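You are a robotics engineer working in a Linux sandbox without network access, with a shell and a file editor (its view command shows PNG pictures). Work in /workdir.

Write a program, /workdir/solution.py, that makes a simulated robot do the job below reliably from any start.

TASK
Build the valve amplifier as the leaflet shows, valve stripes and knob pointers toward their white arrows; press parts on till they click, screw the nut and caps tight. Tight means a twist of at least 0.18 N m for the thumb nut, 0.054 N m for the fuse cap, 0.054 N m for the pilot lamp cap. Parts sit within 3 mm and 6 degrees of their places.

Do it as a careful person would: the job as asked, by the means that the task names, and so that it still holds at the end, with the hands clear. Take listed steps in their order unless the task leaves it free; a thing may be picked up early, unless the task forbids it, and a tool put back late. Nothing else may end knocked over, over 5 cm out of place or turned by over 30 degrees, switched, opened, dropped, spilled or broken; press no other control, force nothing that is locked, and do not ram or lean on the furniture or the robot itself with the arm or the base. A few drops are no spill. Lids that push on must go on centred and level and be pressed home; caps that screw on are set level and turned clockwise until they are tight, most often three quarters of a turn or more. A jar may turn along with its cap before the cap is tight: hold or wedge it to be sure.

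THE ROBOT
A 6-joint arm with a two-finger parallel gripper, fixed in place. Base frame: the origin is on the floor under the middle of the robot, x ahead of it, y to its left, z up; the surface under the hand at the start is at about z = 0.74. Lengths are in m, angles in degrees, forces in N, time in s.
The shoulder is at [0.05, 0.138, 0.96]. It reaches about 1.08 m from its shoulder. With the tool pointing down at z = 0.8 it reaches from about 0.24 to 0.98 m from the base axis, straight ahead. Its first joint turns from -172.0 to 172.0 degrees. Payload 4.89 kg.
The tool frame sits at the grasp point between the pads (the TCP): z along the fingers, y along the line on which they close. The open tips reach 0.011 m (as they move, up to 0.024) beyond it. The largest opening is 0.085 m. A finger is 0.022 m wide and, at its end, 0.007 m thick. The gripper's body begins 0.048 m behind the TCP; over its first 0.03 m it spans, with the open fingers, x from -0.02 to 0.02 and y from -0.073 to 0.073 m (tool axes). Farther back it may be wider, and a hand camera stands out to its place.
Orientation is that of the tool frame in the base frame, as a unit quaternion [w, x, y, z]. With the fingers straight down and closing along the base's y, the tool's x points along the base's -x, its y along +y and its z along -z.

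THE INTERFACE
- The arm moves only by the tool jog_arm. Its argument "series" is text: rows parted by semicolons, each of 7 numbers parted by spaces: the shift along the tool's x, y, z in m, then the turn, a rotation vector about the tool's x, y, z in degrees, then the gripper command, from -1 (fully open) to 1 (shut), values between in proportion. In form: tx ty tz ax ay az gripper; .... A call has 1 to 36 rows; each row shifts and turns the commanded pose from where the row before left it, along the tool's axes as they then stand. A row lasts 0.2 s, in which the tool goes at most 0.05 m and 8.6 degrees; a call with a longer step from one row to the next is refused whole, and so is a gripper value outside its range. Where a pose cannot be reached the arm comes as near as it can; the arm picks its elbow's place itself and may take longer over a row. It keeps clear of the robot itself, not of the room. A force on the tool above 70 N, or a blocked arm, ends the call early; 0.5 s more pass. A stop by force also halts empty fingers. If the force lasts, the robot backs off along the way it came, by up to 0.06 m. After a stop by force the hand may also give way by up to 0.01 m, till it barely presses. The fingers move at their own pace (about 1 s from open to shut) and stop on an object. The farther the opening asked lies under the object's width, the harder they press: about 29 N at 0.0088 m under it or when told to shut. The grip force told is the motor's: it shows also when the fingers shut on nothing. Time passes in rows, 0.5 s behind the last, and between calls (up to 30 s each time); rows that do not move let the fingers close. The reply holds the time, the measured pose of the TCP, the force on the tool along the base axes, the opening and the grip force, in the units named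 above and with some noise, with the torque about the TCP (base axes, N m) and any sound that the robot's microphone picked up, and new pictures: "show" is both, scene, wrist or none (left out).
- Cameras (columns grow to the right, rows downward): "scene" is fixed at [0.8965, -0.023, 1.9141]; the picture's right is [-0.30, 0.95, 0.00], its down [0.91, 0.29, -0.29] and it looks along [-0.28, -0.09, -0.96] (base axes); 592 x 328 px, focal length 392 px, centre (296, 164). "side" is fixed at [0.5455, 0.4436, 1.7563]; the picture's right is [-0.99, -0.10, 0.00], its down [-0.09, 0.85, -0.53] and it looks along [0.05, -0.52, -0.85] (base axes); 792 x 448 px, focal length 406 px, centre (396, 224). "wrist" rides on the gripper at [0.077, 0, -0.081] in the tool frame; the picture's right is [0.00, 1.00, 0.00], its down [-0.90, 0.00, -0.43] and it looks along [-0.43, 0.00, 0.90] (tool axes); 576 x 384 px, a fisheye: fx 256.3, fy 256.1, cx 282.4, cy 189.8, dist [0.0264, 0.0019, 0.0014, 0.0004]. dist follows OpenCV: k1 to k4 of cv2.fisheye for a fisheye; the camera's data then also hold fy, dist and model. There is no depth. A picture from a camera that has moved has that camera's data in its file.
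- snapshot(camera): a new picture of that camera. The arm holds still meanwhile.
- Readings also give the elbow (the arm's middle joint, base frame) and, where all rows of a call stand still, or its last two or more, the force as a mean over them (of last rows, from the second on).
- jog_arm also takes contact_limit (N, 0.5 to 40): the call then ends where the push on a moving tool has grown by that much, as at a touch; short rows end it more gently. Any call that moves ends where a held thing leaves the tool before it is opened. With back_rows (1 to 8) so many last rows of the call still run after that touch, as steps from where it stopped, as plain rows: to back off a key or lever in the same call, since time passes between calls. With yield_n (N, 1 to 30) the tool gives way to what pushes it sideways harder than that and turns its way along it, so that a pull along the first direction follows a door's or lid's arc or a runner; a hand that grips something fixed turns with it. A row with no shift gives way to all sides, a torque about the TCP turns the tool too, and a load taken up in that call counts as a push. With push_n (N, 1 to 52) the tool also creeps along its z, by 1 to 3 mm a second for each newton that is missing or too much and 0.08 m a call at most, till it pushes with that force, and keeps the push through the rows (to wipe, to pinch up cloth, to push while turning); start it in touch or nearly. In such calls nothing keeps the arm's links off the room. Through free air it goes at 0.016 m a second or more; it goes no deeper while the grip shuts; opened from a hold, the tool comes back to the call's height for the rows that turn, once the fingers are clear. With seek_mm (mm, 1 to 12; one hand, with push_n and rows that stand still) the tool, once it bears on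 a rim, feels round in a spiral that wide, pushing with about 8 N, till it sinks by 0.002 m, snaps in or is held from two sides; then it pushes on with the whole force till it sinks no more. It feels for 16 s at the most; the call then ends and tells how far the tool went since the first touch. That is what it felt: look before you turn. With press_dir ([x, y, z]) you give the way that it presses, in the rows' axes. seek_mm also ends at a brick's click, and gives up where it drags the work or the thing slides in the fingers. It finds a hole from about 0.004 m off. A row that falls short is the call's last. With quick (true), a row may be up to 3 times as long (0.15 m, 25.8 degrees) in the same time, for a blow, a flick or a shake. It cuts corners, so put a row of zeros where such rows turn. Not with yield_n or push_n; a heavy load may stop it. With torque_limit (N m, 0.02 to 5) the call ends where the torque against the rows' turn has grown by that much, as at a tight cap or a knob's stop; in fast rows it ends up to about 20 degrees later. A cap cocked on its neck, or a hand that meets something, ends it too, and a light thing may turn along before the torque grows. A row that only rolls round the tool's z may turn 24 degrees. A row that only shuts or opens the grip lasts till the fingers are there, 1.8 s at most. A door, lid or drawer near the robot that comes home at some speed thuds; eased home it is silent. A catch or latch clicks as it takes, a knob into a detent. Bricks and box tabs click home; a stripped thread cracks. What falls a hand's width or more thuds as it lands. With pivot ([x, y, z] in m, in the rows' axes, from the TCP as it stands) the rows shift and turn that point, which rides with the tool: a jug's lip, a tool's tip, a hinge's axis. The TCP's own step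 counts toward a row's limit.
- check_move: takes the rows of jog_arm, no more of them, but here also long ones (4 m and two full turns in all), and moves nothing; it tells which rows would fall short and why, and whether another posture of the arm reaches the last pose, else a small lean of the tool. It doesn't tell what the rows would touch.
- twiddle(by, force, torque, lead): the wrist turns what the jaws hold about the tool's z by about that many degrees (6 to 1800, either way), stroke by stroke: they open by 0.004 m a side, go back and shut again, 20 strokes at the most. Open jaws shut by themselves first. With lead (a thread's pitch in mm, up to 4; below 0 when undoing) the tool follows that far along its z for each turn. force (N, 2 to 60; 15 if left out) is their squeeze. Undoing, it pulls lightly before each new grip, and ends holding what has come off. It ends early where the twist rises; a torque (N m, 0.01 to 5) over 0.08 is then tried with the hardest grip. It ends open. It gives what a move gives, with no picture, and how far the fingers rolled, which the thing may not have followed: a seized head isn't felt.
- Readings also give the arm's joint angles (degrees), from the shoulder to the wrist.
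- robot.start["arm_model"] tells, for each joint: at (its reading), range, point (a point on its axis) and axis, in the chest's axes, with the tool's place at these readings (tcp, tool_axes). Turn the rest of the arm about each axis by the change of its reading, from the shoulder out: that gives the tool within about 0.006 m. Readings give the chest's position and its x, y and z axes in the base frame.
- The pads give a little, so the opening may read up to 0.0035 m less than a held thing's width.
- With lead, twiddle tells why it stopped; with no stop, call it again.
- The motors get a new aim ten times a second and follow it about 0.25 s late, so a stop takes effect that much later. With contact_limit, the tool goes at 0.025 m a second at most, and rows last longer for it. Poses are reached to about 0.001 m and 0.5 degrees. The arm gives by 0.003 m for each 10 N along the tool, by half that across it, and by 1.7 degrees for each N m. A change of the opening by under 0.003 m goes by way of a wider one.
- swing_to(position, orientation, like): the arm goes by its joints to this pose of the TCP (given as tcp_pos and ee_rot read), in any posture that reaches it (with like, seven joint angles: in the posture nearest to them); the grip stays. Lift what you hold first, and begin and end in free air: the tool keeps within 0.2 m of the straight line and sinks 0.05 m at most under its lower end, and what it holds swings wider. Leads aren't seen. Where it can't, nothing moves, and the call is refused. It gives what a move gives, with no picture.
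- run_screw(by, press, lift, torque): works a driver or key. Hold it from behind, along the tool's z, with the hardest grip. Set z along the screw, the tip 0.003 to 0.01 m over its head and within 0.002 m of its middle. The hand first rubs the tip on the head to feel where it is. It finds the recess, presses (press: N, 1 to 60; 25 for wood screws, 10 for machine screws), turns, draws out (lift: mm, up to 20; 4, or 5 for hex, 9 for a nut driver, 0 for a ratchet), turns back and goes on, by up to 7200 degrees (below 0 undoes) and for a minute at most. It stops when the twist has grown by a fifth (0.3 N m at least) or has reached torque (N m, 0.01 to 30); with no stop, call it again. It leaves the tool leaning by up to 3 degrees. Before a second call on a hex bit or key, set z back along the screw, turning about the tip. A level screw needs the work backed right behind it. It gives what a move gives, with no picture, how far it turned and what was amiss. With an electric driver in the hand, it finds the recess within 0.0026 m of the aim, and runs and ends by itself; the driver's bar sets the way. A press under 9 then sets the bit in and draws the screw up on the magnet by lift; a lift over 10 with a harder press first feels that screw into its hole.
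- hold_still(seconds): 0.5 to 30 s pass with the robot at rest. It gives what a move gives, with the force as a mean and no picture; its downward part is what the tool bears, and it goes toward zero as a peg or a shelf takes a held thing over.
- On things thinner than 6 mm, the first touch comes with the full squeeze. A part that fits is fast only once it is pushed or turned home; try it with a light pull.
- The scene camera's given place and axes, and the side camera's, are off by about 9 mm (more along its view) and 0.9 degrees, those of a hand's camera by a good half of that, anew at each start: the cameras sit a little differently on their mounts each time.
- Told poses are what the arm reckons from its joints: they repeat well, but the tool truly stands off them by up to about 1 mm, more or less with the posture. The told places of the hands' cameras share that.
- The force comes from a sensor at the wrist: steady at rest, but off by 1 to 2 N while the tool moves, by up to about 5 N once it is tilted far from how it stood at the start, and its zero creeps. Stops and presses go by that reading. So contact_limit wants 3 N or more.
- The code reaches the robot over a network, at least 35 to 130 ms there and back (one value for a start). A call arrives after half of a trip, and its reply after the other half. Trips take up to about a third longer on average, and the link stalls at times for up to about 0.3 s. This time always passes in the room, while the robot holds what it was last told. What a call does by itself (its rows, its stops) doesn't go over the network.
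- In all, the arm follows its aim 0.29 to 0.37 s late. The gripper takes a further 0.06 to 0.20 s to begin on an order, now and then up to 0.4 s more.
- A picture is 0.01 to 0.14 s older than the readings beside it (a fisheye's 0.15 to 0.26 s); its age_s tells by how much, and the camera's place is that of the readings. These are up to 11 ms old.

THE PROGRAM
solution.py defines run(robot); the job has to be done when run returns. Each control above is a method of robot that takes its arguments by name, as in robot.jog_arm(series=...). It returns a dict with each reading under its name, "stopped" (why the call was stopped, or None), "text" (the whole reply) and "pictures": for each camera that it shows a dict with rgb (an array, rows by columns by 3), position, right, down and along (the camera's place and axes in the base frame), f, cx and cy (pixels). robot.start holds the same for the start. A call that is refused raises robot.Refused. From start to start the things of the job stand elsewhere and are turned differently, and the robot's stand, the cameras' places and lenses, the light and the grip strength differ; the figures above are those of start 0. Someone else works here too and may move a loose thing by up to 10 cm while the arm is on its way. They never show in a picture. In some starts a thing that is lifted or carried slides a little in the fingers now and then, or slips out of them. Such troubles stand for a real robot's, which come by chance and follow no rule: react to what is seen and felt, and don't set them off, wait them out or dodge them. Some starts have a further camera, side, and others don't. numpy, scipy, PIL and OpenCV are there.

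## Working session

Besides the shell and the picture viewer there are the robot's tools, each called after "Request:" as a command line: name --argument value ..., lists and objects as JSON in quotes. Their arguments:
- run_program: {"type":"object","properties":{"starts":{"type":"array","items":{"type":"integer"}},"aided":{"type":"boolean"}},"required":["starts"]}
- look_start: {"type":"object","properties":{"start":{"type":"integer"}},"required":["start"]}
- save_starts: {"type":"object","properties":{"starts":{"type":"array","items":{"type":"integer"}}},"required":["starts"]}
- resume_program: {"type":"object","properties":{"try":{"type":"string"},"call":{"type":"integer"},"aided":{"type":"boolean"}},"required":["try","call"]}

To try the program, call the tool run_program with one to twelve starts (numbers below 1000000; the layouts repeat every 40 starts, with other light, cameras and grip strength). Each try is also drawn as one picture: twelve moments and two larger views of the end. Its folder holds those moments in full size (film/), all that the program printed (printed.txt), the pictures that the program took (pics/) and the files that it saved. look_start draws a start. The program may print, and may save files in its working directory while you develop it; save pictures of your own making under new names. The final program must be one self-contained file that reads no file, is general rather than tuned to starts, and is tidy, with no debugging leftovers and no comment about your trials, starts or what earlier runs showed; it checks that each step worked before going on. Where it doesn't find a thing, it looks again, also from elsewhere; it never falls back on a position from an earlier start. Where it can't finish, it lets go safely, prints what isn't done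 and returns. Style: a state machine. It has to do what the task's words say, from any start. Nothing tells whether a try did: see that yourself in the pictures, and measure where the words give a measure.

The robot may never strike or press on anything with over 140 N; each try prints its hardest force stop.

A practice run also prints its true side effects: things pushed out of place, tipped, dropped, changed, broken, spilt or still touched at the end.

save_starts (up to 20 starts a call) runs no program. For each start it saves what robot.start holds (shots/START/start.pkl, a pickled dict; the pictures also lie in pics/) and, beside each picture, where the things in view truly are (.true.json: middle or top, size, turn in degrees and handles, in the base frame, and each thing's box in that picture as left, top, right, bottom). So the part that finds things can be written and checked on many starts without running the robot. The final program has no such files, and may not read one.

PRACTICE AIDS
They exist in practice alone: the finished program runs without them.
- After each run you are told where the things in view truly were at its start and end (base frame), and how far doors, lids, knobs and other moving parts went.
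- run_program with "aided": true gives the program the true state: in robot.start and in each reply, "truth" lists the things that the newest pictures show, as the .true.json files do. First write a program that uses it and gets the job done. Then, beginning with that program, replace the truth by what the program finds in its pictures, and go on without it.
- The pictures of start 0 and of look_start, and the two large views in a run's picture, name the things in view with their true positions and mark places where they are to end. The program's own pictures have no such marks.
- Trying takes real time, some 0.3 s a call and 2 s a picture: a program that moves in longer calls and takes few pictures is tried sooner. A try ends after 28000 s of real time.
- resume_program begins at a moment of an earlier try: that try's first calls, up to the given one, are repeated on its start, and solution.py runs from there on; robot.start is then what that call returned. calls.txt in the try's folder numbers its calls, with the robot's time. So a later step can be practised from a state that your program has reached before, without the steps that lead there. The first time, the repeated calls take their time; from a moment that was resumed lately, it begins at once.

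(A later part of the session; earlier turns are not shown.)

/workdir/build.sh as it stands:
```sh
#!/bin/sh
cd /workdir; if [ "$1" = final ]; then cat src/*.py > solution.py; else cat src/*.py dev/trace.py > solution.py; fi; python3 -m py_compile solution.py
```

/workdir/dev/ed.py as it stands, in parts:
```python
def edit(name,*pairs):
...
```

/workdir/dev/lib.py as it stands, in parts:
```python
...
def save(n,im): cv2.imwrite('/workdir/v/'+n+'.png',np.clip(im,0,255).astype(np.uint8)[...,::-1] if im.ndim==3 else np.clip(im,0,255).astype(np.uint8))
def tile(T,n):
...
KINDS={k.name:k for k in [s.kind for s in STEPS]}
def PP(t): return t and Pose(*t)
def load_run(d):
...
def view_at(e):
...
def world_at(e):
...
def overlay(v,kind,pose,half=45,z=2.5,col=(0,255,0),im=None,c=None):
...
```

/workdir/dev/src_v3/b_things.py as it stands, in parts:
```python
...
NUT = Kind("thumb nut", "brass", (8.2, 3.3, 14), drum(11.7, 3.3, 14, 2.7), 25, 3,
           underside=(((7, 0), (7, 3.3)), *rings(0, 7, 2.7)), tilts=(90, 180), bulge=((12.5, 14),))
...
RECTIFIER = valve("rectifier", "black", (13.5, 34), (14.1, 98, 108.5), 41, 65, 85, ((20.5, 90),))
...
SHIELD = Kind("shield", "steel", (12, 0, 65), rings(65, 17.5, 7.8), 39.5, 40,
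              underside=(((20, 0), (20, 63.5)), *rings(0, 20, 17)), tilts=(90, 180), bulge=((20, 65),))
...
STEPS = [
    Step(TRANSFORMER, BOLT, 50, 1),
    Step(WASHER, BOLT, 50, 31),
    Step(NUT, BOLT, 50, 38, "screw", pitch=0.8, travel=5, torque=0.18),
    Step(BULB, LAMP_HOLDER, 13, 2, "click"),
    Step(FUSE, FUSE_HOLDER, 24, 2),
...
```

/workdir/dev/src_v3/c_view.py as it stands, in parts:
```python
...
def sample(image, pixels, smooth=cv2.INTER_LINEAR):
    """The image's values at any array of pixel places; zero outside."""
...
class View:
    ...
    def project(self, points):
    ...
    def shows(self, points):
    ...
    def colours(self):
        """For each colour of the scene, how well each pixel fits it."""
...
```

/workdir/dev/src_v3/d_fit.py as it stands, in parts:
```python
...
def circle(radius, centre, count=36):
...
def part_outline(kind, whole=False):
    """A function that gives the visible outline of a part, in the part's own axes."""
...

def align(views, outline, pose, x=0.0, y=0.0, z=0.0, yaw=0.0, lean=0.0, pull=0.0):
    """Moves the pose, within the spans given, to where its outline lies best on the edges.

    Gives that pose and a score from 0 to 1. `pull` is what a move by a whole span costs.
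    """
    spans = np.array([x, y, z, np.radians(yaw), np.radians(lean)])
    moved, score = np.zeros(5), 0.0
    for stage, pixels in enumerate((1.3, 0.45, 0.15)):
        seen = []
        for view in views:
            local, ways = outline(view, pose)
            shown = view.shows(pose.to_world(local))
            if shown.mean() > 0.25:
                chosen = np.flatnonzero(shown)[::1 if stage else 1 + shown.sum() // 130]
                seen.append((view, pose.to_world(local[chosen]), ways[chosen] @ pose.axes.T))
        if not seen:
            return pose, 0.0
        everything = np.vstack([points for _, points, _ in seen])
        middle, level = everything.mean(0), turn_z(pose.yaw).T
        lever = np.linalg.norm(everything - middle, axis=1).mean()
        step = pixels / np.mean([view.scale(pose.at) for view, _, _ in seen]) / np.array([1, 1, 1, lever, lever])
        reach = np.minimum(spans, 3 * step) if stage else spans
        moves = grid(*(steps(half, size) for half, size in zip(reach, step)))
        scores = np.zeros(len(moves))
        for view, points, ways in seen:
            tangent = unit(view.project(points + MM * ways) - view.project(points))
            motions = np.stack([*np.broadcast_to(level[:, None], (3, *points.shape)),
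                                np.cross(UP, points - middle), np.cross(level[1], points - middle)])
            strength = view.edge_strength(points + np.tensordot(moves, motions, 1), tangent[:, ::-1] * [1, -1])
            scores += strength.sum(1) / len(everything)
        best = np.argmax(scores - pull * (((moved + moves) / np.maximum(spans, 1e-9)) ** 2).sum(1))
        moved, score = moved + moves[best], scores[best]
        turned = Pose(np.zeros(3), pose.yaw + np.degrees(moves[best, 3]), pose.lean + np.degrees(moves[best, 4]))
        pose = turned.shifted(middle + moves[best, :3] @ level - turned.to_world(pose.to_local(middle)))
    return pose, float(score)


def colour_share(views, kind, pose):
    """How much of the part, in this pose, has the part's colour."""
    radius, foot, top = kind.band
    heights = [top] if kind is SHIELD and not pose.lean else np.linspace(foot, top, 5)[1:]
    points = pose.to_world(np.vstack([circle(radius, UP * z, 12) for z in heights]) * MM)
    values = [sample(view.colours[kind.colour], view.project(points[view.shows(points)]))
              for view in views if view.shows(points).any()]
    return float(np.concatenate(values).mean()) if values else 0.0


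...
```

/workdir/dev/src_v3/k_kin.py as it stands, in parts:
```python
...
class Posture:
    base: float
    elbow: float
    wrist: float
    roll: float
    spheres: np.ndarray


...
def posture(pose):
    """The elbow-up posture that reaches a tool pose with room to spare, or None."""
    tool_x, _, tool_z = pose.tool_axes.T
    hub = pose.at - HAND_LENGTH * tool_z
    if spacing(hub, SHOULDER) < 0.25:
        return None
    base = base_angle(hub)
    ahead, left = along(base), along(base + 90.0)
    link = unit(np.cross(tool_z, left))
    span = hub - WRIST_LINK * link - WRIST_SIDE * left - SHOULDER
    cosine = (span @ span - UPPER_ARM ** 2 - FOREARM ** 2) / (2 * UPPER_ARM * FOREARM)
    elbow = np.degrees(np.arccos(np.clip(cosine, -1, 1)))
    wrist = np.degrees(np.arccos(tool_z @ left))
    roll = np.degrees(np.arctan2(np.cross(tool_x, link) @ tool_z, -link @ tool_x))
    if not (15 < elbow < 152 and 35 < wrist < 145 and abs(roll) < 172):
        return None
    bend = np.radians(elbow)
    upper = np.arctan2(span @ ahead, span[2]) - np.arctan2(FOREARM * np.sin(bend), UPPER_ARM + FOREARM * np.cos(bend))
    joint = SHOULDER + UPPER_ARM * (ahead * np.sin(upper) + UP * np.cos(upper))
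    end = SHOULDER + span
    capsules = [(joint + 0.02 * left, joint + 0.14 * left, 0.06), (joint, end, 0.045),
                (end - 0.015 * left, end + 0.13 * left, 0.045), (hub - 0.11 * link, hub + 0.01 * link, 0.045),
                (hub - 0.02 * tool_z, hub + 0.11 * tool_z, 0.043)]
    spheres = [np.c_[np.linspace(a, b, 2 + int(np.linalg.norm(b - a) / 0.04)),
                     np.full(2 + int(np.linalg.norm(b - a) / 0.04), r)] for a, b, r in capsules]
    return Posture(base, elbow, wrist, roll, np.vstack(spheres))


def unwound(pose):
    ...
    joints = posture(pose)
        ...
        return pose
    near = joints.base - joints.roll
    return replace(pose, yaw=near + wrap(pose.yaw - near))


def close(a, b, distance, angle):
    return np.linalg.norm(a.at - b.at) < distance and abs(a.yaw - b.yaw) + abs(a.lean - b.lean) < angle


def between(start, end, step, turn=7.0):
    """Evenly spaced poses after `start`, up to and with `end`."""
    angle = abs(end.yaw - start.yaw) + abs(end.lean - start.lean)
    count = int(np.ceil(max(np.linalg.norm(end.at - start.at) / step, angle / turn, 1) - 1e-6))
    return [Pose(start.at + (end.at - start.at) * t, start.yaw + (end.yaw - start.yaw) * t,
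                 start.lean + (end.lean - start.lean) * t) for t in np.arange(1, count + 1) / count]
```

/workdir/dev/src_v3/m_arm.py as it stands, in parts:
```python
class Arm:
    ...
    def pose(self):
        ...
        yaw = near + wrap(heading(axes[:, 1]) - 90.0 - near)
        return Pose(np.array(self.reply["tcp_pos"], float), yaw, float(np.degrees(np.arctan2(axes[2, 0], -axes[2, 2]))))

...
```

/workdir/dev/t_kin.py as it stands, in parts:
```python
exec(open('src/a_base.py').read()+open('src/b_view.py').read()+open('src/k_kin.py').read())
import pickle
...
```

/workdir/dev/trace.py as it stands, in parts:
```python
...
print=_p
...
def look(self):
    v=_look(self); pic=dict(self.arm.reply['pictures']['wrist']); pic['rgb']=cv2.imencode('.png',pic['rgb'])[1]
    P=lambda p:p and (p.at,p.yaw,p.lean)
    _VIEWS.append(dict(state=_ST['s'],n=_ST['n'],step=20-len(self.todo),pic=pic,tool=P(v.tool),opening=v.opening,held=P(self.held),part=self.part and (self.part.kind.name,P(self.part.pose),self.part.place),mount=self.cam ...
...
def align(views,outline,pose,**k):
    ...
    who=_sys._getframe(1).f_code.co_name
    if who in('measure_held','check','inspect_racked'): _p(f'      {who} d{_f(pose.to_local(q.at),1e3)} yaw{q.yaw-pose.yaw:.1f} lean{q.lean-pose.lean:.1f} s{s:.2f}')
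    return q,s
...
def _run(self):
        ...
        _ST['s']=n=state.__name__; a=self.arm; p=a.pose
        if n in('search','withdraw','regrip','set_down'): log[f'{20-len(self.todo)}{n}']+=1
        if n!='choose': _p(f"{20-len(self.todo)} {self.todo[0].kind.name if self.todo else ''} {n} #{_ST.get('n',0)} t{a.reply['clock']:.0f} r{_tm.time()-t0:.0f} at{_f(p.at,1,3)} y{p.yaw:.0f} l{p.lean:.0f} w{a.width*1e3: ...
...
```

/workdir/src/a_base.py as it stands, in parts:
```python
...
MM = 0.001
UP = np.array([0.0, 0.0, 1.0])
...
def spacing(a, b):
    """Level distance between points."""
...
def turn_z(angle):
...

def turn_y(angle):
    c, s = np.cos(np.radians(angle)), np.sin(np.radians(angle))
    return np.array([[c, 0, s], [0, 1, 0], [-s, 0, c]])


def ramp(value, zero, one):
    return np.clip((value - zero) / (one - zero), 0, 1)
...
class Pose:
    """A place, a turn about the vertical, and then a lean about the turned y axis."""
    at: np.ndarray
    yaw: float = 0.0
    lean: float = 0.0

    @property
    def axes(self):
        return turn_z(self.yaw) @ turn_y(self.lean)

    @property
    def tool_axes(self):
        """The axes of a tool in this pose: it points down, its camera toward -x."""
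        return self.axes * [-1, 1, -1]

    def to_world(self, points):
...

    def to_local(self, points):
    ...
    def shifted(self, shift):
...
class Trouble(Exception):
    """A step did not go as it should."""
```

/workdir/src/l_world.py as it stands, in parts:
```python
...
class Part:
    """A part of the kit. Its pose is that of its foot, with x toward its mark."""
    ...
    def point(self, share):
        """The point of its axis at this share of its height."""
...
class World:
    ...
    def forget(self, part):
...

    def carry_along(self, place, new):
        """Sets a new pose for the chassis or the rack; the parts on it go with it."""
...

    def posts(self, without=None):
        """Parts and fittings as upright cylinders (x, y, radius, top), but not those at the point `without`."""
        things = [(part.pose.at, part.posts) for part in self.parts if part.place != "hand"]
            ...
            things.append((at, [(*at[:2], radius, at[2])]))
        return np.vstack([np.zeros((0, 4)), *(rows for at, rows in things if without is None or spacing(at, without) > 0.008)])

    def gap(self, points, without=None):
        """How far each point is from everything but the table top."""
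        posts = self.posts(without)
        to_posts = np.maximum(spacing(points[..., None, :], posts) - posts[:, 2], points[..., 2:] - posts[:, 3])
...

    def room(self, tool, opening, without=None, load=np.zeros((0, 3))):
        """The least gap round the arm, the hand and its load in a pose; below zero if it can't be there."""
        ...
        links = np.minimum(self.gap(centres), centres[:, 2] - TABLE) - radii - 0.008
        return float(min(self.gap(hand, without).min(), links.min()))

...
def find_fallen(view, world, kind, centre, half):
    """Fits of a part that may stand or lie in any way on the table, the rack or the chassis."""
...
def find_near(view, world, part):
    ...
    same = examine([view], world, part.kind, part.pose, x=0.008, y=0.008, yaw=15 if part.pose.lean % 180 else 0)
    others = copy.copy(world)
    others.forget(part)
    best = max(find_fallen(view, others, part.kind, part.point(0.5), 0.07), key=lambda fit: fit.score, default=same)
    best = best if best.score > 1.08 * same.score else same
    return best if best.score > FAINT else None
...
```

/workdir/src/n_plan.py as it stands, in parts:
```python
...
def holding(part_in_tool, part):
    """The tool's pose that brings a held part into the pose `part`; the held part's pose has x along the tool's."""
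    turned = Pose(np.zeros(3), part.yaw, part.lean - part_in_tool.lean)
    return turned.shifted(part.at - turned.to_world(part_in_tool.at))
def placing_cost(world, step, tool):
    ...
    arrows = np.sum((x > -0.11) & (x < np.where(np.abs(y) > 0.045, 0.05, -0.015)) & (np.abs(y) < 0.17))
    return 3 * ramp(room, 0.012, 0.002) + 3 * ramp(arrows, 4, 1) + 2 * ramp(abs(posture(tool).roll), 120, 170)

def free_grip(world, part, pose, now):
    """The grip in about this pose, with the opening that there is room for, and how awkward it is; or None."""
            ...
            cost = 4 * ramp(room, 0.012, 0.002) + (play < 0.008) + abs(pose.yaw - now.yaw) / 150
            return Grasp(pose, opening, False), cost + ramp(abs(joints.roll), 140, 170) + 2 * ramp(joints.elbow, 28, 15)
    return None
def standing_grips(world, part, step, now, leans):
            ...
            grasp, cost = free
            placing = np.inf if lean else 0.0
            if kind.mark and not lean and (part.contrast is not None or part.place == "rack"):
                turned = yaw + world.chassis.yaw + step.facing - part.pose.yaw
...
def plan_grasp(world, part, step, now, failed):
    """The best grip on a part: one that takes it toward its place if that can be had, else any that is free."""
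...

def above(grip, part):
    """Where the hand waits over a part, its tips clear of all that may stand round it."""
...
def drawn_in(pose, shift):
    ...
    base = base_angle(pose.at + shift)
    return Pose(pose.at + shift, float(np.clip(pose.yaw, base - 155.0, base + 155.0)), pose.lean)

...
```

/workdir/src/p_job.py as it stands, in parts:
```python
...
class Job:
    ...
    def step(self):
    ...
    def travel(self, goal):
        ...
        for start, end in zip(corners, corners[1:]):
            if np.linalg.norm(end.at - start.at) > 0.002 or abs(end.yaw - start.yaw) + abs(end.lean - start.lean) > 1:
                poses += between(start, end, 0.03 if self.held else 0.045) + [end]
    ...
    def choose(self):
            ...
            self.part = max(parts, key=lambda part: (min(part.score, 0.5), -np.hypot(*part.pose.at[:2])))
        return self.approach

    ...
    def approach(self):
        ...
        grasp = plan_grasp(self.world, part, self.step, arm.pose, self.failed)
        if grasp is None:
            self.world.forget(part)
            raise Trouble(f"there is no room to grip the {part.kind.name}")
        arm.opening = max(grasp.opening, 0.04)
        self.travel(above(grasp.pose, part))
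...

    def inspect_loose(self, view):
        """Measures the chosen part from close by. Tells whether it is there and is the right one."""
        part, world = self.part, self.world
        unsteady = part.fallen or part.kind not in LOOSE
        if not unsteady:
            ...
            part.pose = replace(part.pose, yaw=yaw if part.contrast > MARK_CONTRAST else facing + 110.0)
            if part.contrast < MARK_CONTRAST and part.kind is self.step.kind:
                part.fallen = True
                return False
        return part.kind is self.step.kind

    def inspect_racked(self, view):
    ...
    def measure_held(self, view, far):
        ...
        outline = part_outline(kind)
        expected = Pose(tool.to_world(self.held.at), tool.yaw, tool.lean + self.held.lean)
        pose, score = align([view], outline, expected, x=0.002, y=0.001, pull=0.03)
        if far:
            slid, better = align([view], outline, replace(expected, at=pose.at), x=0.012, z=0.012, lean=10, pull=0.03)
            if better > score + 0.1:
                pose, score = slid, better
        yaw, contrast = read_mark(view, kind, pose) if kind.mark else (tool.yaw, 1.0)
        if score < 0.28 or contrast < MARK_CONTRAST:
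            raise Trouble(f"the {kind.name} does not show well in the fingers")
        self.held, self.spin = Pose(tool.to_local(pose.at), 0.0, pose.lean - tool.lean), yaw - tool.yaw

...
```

View /workdir/v/a.png

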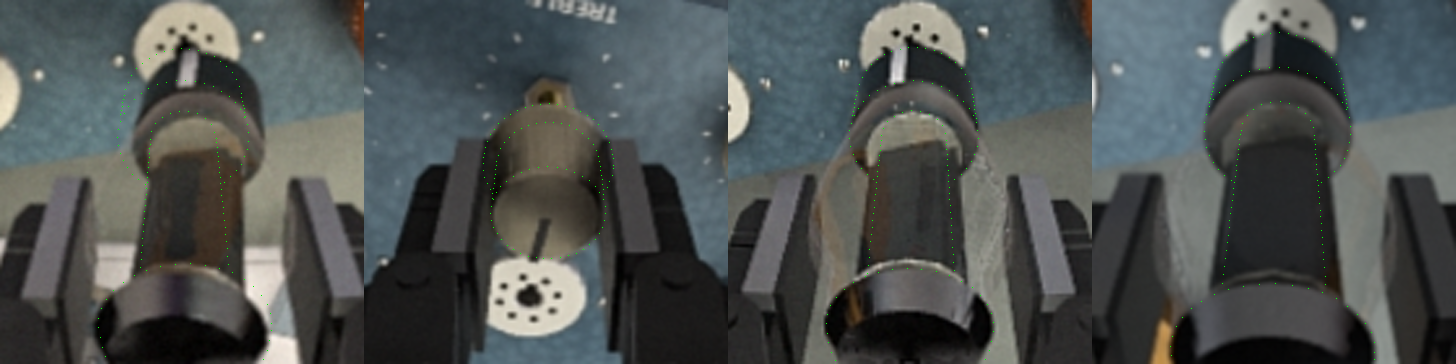

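```bash
cd /workdir; cat > /tmp/e1.py <<'EOF'
exec(open('/workdir/dev/ed.py').read())
edit('a_base.py',
('''def turn_y(angle):
    c, s = np.cos(np.radians(angle)), np.sin(np.radians(angle))
    return np.array([[c, 0, s], [0, 1, 0], [-s, 0, c]])


''',''),
('''    """A place, a turn about the vertical, and then a lean about the turned y axis."""''',
 '''    """A place, and turns about the vertical (yaw), then the turned x axis (roll), then the turned y axis (lean)."""'''),
('''    lean: float = 0.0

    @property
    def axes(self):
        return turn_z(self.yaw) @ turn_y(self.lean)
''','''    lean: float = 0.0
    roll: float = 0.0

    @property
    def angles(self):
        return np.array([self.yaw, self.lean, self.roll])

    @cached_property
    def axes(self):
        return Rotation.from_euler("ZXY", [self.yaw, self.roll, self.lean], degrees=True).as_matrix()
'''))
edit('k_kin.py',
("abs(a.yaw - b.yaw) + abs(a.lean - b.lean) < angle","np.abs(a.angles - b.angles).sum() < angle"),
("    angle = abs(end.yaw - start.yaw) + abs(end.lean - start.lean)\n","    angle = np.abs(end.angles - start.angles).sum()\n"),
('''    return [Pose(start.at + (end.at - start.at) * t, start.yaw + (end.yaw - start.yaw) * t,
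                 start.lean + (end.lean - start.lean) * t) for t in np.arange(1, count + 1) / count]''',
'''    return [Pose(start.at + (end.at - start.at) * t, *start.angles + (end.angles - start.angles) * t)
            for t in np.arange(1, count + 1) / count]'''),
("    roll: float\n    spheres","    twist: float\n    spheres"),
("    roll = np.degrees(np.arctan2(np.cross(tool_x","    twist = np.degrees(np.arctan2(np.cross(tool_x"),
("abs(roll) < 172","abs(twist) < 172"),("elbow, wrist, roll, np","elbow, wrist, twist, np"),("joints.base - joints.roll","joints.base - joints.twist"))
edit('n_plan.py',
("posture(tool).roll","posture(tool).twist"),("abs(joints.roll)","abs(joints.twist)"),
("part.lean - part_in_tool.lean)","part.lean - part_in_tool.lean, -part_in_tool.roll)"),
("    return Pose(pose.at + shift, float(np.clip(pose.yaw, base - 155.0, base + 155.0)), pose.lean)","    return replace(pose.shifted(shift), yaw=float(np.clip(pose.yaw, base - 155.0, base + 155.0)))"))
edit('m_arm.py',
('''        return Pose(np.array(self.reply["tcp_pos"], float), yaw, float(np.degrees(np.arctan2(axes[2, 0], -axes[2, 2]))))''',
'''        lean, roll = np.degrees([np.arctan2(axes[2, 0], -axes[2, 2]), np.arcsin(axes[2, 1])])
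        return Pose(np.array(self.reply["tcp_pos"], float), yaw, lean, roll)'''))
edit('d_fit.py',
("yaw=0.0, lean=0.0, pull=0.0):","yaw=0.0, lean=0.0, roll=0.0, pull=0.0):"),
("np.array([x, y, z, np.radians(yaw), np.radians(lean)])","np.array([x, y, z, *np.radians([yaw, lean, roll])])"),
("np.zeros(5), 0.0","np.zeros(6), 0.0"),
("np.array([1, 1, 1, lever, lever])","np.repeat([1, lever], 3)"),
("np.cross(UP, points - middle), np.cross(level[1], points - middle)])","*np.cross(level[::-1, None], points - middle)])"),
("Pose(np.zeros(3), pose.yaw + np.degrees(moves[best, 3]), pose.lean + np.degrees(moves[best, 4]))","Pose(np.zeros(3), *pose.angles + np.degrees(moves[best, 3:]))"))
edit('p_job.py',
("if np.linalg.norm(end.at - start.at) > 0.002 or abs(end.yaw - start.yaw) + abs(end.lean - start.lean) > 1:","if not close(start, end, 0.002, 1):"),
('''        expected = Pose(tool.to_world(self.held.at), tool.yaw, tool.lean + self.held.lean)
''','''        expected = Pose(tool.to_world(self.held.at), *tool.angles + self.held.angles)
'''),
('''        if far:
            slid, better = align([view], outline, replace(expected, at=pose.at), x=0.012, z=0.012, lean=10, pull=0.03)
            if better > score + 0.1:
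                pose, score = slid, better
''','''        slides = [dict(x=0.012, z=0.012, lean=10)] + [dict(x=0.004, y=0.006, lean=4, roll=9)] * (kind is RECTIFIER)
        for spans in slides if far else ():
            slid, better = align([view], outline, replace(expected, at=pose.at), **spans, pull=0.03)
            if better > score + 0.1:
                pose, score = slid, better
'''),
("score < 0.28 or","score < 0.22 or"),
("        self.held, self.spin = Pose(tool.to_local(pose.at), 0.0, pose.lean - tool.lean), yaw - tool.yaw","        self.held, self.spin = Pose(tool.to_local(pose.at), *pose.angles - tool.angles), yaw - tool.yaw"))
EOF
python3 /tmp/e1.py; sed -i 's/j\.roll/j.twist/' dev/t8.py; sed -i 's/P=lambda p:p and (p.at,p.yaw,p.lean)/P=lambda p:p and (p.at,p.yaw,p.lean,p.roll)/; s/lean{q.lean-pose.lean:.1f} s{s/lean{q.lean-pose.lean:.1f},{q.roll-pose.roll:.1f} s{s/' dev/trace.py
cat > /tmp/c.py <<'EOF'
exec(open('/workdir/dev/lib.py').read())
T=[]
for run,n in (('023_start0',319),('023_start0',321),('023_start15',None)):
    R=load_run(run); e=min(R,key=lambda e:abs(e['n']-n)) if n else [e for e in R if e['state']=='aim' and e['step']==13][0]
    v=view_at(e); k=KINDS[e['part'][0]]; h=PP(e['held']); t=v.tool
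    p0=Pose(t.to_world(h.at),t.yaw,t.lean+h.lean); t0=time.time(); p,s=align([v],part_outline(k),p0,x=0.004,y=0.006,lean=4,roll=9,pull=0.03); print(s,p.angles-p0.angles,p0.to_local(p.at)*1e3,time.time()-t0, p0.to_local(p.to_world(UP*0.075))*1e3)
    T.append(overlay(v,k,p,half=70,z=2.6))
R=load_run('023_start11'); e=min(R,key=lambda e:abs(e['n']-387)); v=view_at(e); k=SHIELD; p0=PP(e['part'][1])
for whole in (False,True):
    p,s=align([v],part_outline(k,whole),p0,x=0.008,y=0.008); print(whole,s,p.at,colour_share([v],k,p))
T.append(overlay(v,k,Pose(p.at,0,1e-3),half=70,z=2.6))
save('a',tile(T,4))
import timeit; print(timeit.timeit(lambda:Pose(UP,3.,4.).axes,number=2000)/2000, timeit.timeit(lambda:turn_z(3.)@turn_z(4.),number=2000)/2000)
EOF
python3 /tmp/c.py
```

```text
0.5684556659872715 [0.         0.52172229 3.93997031] [0.90841748 5.4945136  0.10486029] 0.44600868225097656 [ 1.59070463  0.3412466  74.92449891]
0.5649367068920216 [0.         0.52066498 4.10387143] [1.24623837 5.41573799 0.1153131 ] 0.3171565532684326 [1.92708755e+00 4.84560708e-02 7.49199168e+01]
0.5755723369202235 [0.         0.15644219 0.15644219] [ 0.43617258  0.82820724 -0.00949296] 0.3126990795135498 [ 0.64095331  0.62342563 74.9899479 ]
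False 0.6265702002656452 [ 0.83218517 -0.68622641  0.74      ] 0.12558390200138092
True 0.390292452625686 [ 0.83297492 -0.68653701  0.74      ] 0.12139055877923965
1.4718950500537175e-05 2.89920710001752e-05
```

View /workdir/v/a.png

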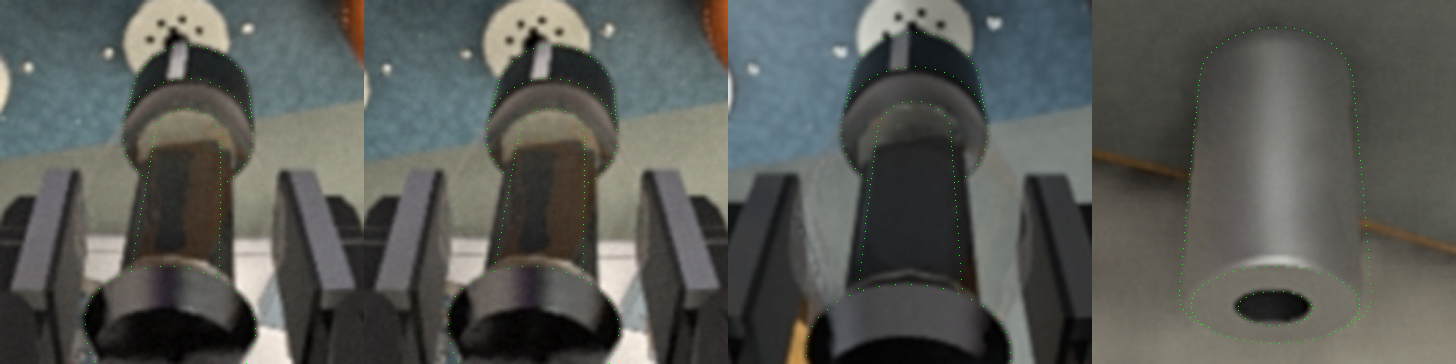

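```bash
cd /workdir; cat > /tmp/c.py <<'EOF'
exec(open('/workdir/dev/lib.py').read())
rows=[]
for d in sorted(glob.glob('runs/02[13]_*')):
    R=load_run(d[5:]); out=[]
    for e in R:
        if e['state']=='approach' and e['part'][0]=='shield':
            v=view_at(e); p,s=align([v],part_outline(SHIELD),Pose(PP(e['part'][1]).at),x=0.008,y=0.008)
            pts=p.to_world(np.vstack([circle(12,UP*z,12) for z in (16,32,48)])*MM); pts=pts[v.shows(pts)]
            hol=p.to_world(circle(4,UP*65,8)*MM)
            out.append(f"l{e['tool'][2]:.0f} s{s:.2f} top{colour_share([v],SHIELD,p):.2f} side{sample(v.colours['steel'],v.project(pts)).mean():.2f} hol{sample(v.colours['hollow'],v.project(hol)).mean():.2f}".replace('0.','.'))
    if out: print(d[5:],' | '.join(out[:3]))
EOF
python3 /tmp/c.py
```

```text
021_start12 l0 s.81 top1.00 side.64 hol.43 | l-0 s.83 top1.00 side.55 hol.55
021_start13 l0 s.93 top1.00 side.61 hol1.00 | l0 s.94 top1.00 side.63 hol.99
021_start2 l-0 s.62 top1.00 side.72 hol.37
021_start3 l-0 s.69 top1.00 side.54 hol.35 | l-0 s.72 top1.00 side.72 hol.48
021_start7 l-0 s.68 top1.00 side.73 hol.65 | l-0 s.71 top1.00 side.55 hol.59
021_start8 l0 s.74 top1.00 side.62 hol.34 | l12 s.90 top1.00 side.76 hol.59
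023_start0 l0 s.90 top.86 side.56 hol.98 | l0 s.81 top1.00 side.65 hol.77
023_start10 l-0 s.96 top1.00 side.58 hol1.00 | l-0 s.95 top1.00 side.51 hol.99
023_start11 l-0 s.96 top1.00 side.67 hol.97 | l-38 s.63 top.13 side.76 hol1.00 | l-38 s.64 top.11 side.87 hol1.00
023_start15 l-0 s.96 top1.00 side.53 hol.92 | l0 s.96 top1.00 side.53 hol.88
023_start16 l0 s.80 top1.00 side.45 hol.61 | l-22 s.59 top.89 side.55 hol.72 | l0 s.83 top.94 side.41 hol.44
023_start17 l-0 s.95 top1.00 side.55 hol1.00 | l-0 s.96 top1.00 side.49 hol1.00
023_start9 l-0 s.77 top.99 side.50 hol.63 | l0 s.67 top1.00 side.50 hol.67
```

```bash
cd /workdir; cat > /tmp/e1.py <<'EOF'
exec(open('/workdir/dev/ed.py').read())
edit('d_fit.py',
("    heights = [top] if kind is SHIELD and not pose.lean else np.linspace(foot, top, 5)[1:]\n","    heights = np.linspace(foot, top, 5)[3 if kind is SHIELD and not pose.lean else 1:]\n"))
edit('l_world.py',
('''    def carry_along(self, place, new):''','''    def without(self, *parts):
        """A copy of the world in which these parts are missing."""
        world = copy.copy(self)
        world.parts = [part for part in self.parts if part not in parts]
        return world

    def carry_along(self, place, new):'''),
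('''    others = copy.copy(world)
    others.forget(part)
    best = max(find_fallen(view, others, part.kind, part.point(0.5), 0.07), key=lambda fit: fit.score, default=same)
''','''    fits = find_fallen(view, world.without(part), part.kind, part.point(0.5), 0.07)
    best = max(fits, key=lambda fit: fit.score, default=same)
'''),
("def posts(self, without=None):","def posts(self, ignoring=None):"),
("not those at the point `without`","not those at the point `ignoring`"),
("if without is None or spacing(at, without) > 0.008","if ignoring is None or spacing(at, ignoring) > 0.008"),
("def gap(self, points, without=None):","def gap(self, points, ignoring=None):"),
("self.posts(without)","self.posts(ignoring)"),
("opening, without=None, load","opening, ignoring=None, load"),
("self.gap(hand, without)","self.gap(hand, ignoring)"))
edit('n_plan.py',
('''            placing = np.inf if lean else 0.0
            if kind.mark and not lean and (''','''            placing = np.inf if lean or kind is not step.kind else 0.0
            if kind.mark and not placing and ('''),
('''def above(grip, part):''','''def in_the_way(world, part, step, now):
    """The loose parts that leave no room to grip this one, and can be gripped themselves."""
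    others = [other for other in world.loose if other is not part]
    grasp = plan_grasp(world.without(*others), part, step, now, ())
    for other in sorted(others, key=lambda other: spacing(other.pose.at, part.pose.at)) if grasp else ():
        alone = world.without(*(rest for rest in others if rest is not other))
        if not free_grip(alone, part, grasp.pose, now) and plan_grasp(world, other, step, now, ()):
            yield other


def above(grip, part):'''))
edit('p_job.py',
('''        if grasp is None:
            self.world.forget(part)
            raise Trouble(f"there is no room to grip the {part.kind.name}")
''','''        if grasp is None:
            return self.make_room
'''),
('''    def inspect_loose(self, view):''','''    def make_room(self):
        """Turns to a part that stands in the way of the chosen one, so that it is moved aside first."""
        other = next(in_the_way(self.world, self.part, self.step, self.arm.pose), None)
        if other is None:
            self.world.forget(self.part)
            raise Trouble(f"there is no room to grip the {self.part.kind.name}")
        self.part = other
        return self.approach

    def inspect_loose(self, view):'''),
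('''        part, world = self.part, self.world
        unsteady =''','''        part, world, wanted = self.part, self.world, self.part.kind
        unsteady ='''),
("MARK_CONTRAST and part.kind is self.step.kind:","MARK_CONTRAST and part.kind is wanted and not part.fallen:"),
("        return part.kind is self.step.kind\n","        return part.kind is wanted\n"))
EOF
python3 /tmp/e1.py; sed -i "s/if n in('search','withdraw','regrip','set_down')/if n in('search','withdraw','regrip','set_down','make_room')/" dev/trace.py
cat > /tmp/c.py <<'EOF'
exec(open('/workdir/dev/lib.py').read())
R=load_run('023_start14'); e=R[-1]; W=world_at(e); p=Part(NUT,Pose(np.array([.888,-.591,.74]))); W.parts=[q for q in W.parts if q.kind is not NUT]+[p]
t=time.time(); now=PP(e['tool'])
for o in in_the_way(W,p,STEPS[2],now): print(o.kind.name,o.pose.at,plan_grasp(W,o,STEPS[2],now,()),plan_grasp(W.without(o),p,STEPS[2],now,()))
print(time.time()-t)
EOF
python3 /tmp/c.py; ./build.sh; sed -n '/def inspect_loose/,/def inspect_racked/p' src/p_job.py
```

```text
capacitor [ 0.83613204 -0.48051794  0.74      ] Grasp(pose=Pose(at=array([ 0.83698779, -0.476993  ,  0.79293415]), yaw=np.float64(76.35428810602943), lean=12, roll=0.0), opening=0.046, direct=False, tilt=0.0, righted=0.0) Grasp(pose=Pose(at=array([ 0.88399494, -0.58075625,  0.76857824]), yaw=np.float64(-68.64571189397057), lean=-38, roll=0.0), opening=0.041, direct=False, tilt=0.0, righted=0.0)
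4.333540678024292
    def inspect_loose(self, view):
        """Measures the chosen part from close by. Tells whether it is there and is the right one."""
        part, world, wanted = self.part, self.world, self.part.kind
        unsteady = part.fallen or part.kind not in LOOSE
        if not unsteady:
            refresh([view], world, part.pose.at[:2], (0.16, 0.16))
        for cap, knob in TWINS:
            if part.kind in (cap, knob) and not part.pose.lean:
                pose = examine([view], world, knob, part.pose, x=0.008, y=0.008).pose
                part.contrast = read_mark(view, knob, pose)[1]
        world.sort_twins()
        if unsteady:
            seen = find_near(view, world, part)
        else:
            seen = examine([view], world, part.kind, Pose(part.pose.at), x=0.008, y=0.008)
            seen = seen if seen.score > 0.33 else None
        if seen is None or part not in world.parts:
            world.forget(part)
            self.empty += [part.point(0.5)] * part.fallen
            return False
        facing, part.pose, part.score = part.pose.yaw, seen.pose, seen.score
        if part.kind.mark and not part.pose.lean:
            yaw, part.contrast = read_mark(view, part.kind, part.pose)
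            part.pose = replace(part.pose, yaw=yaw if part.contrast > MARK_CONTRAST else facing + 110.0)
            if part.contrast < MARK_CONTRAST and part.kind is wanted and not part.fallen:
                part.fallen = True
                return False
        return part.kind is wanted

    def inspect_racked(self, view):
```

```bash
cd /workdir; sed -i 's/ and part.kind is wanted and not part.fallen:/ and part.kind is wanted:/' src/p_job.py; ./build.sh
```

```text
(no output)
```

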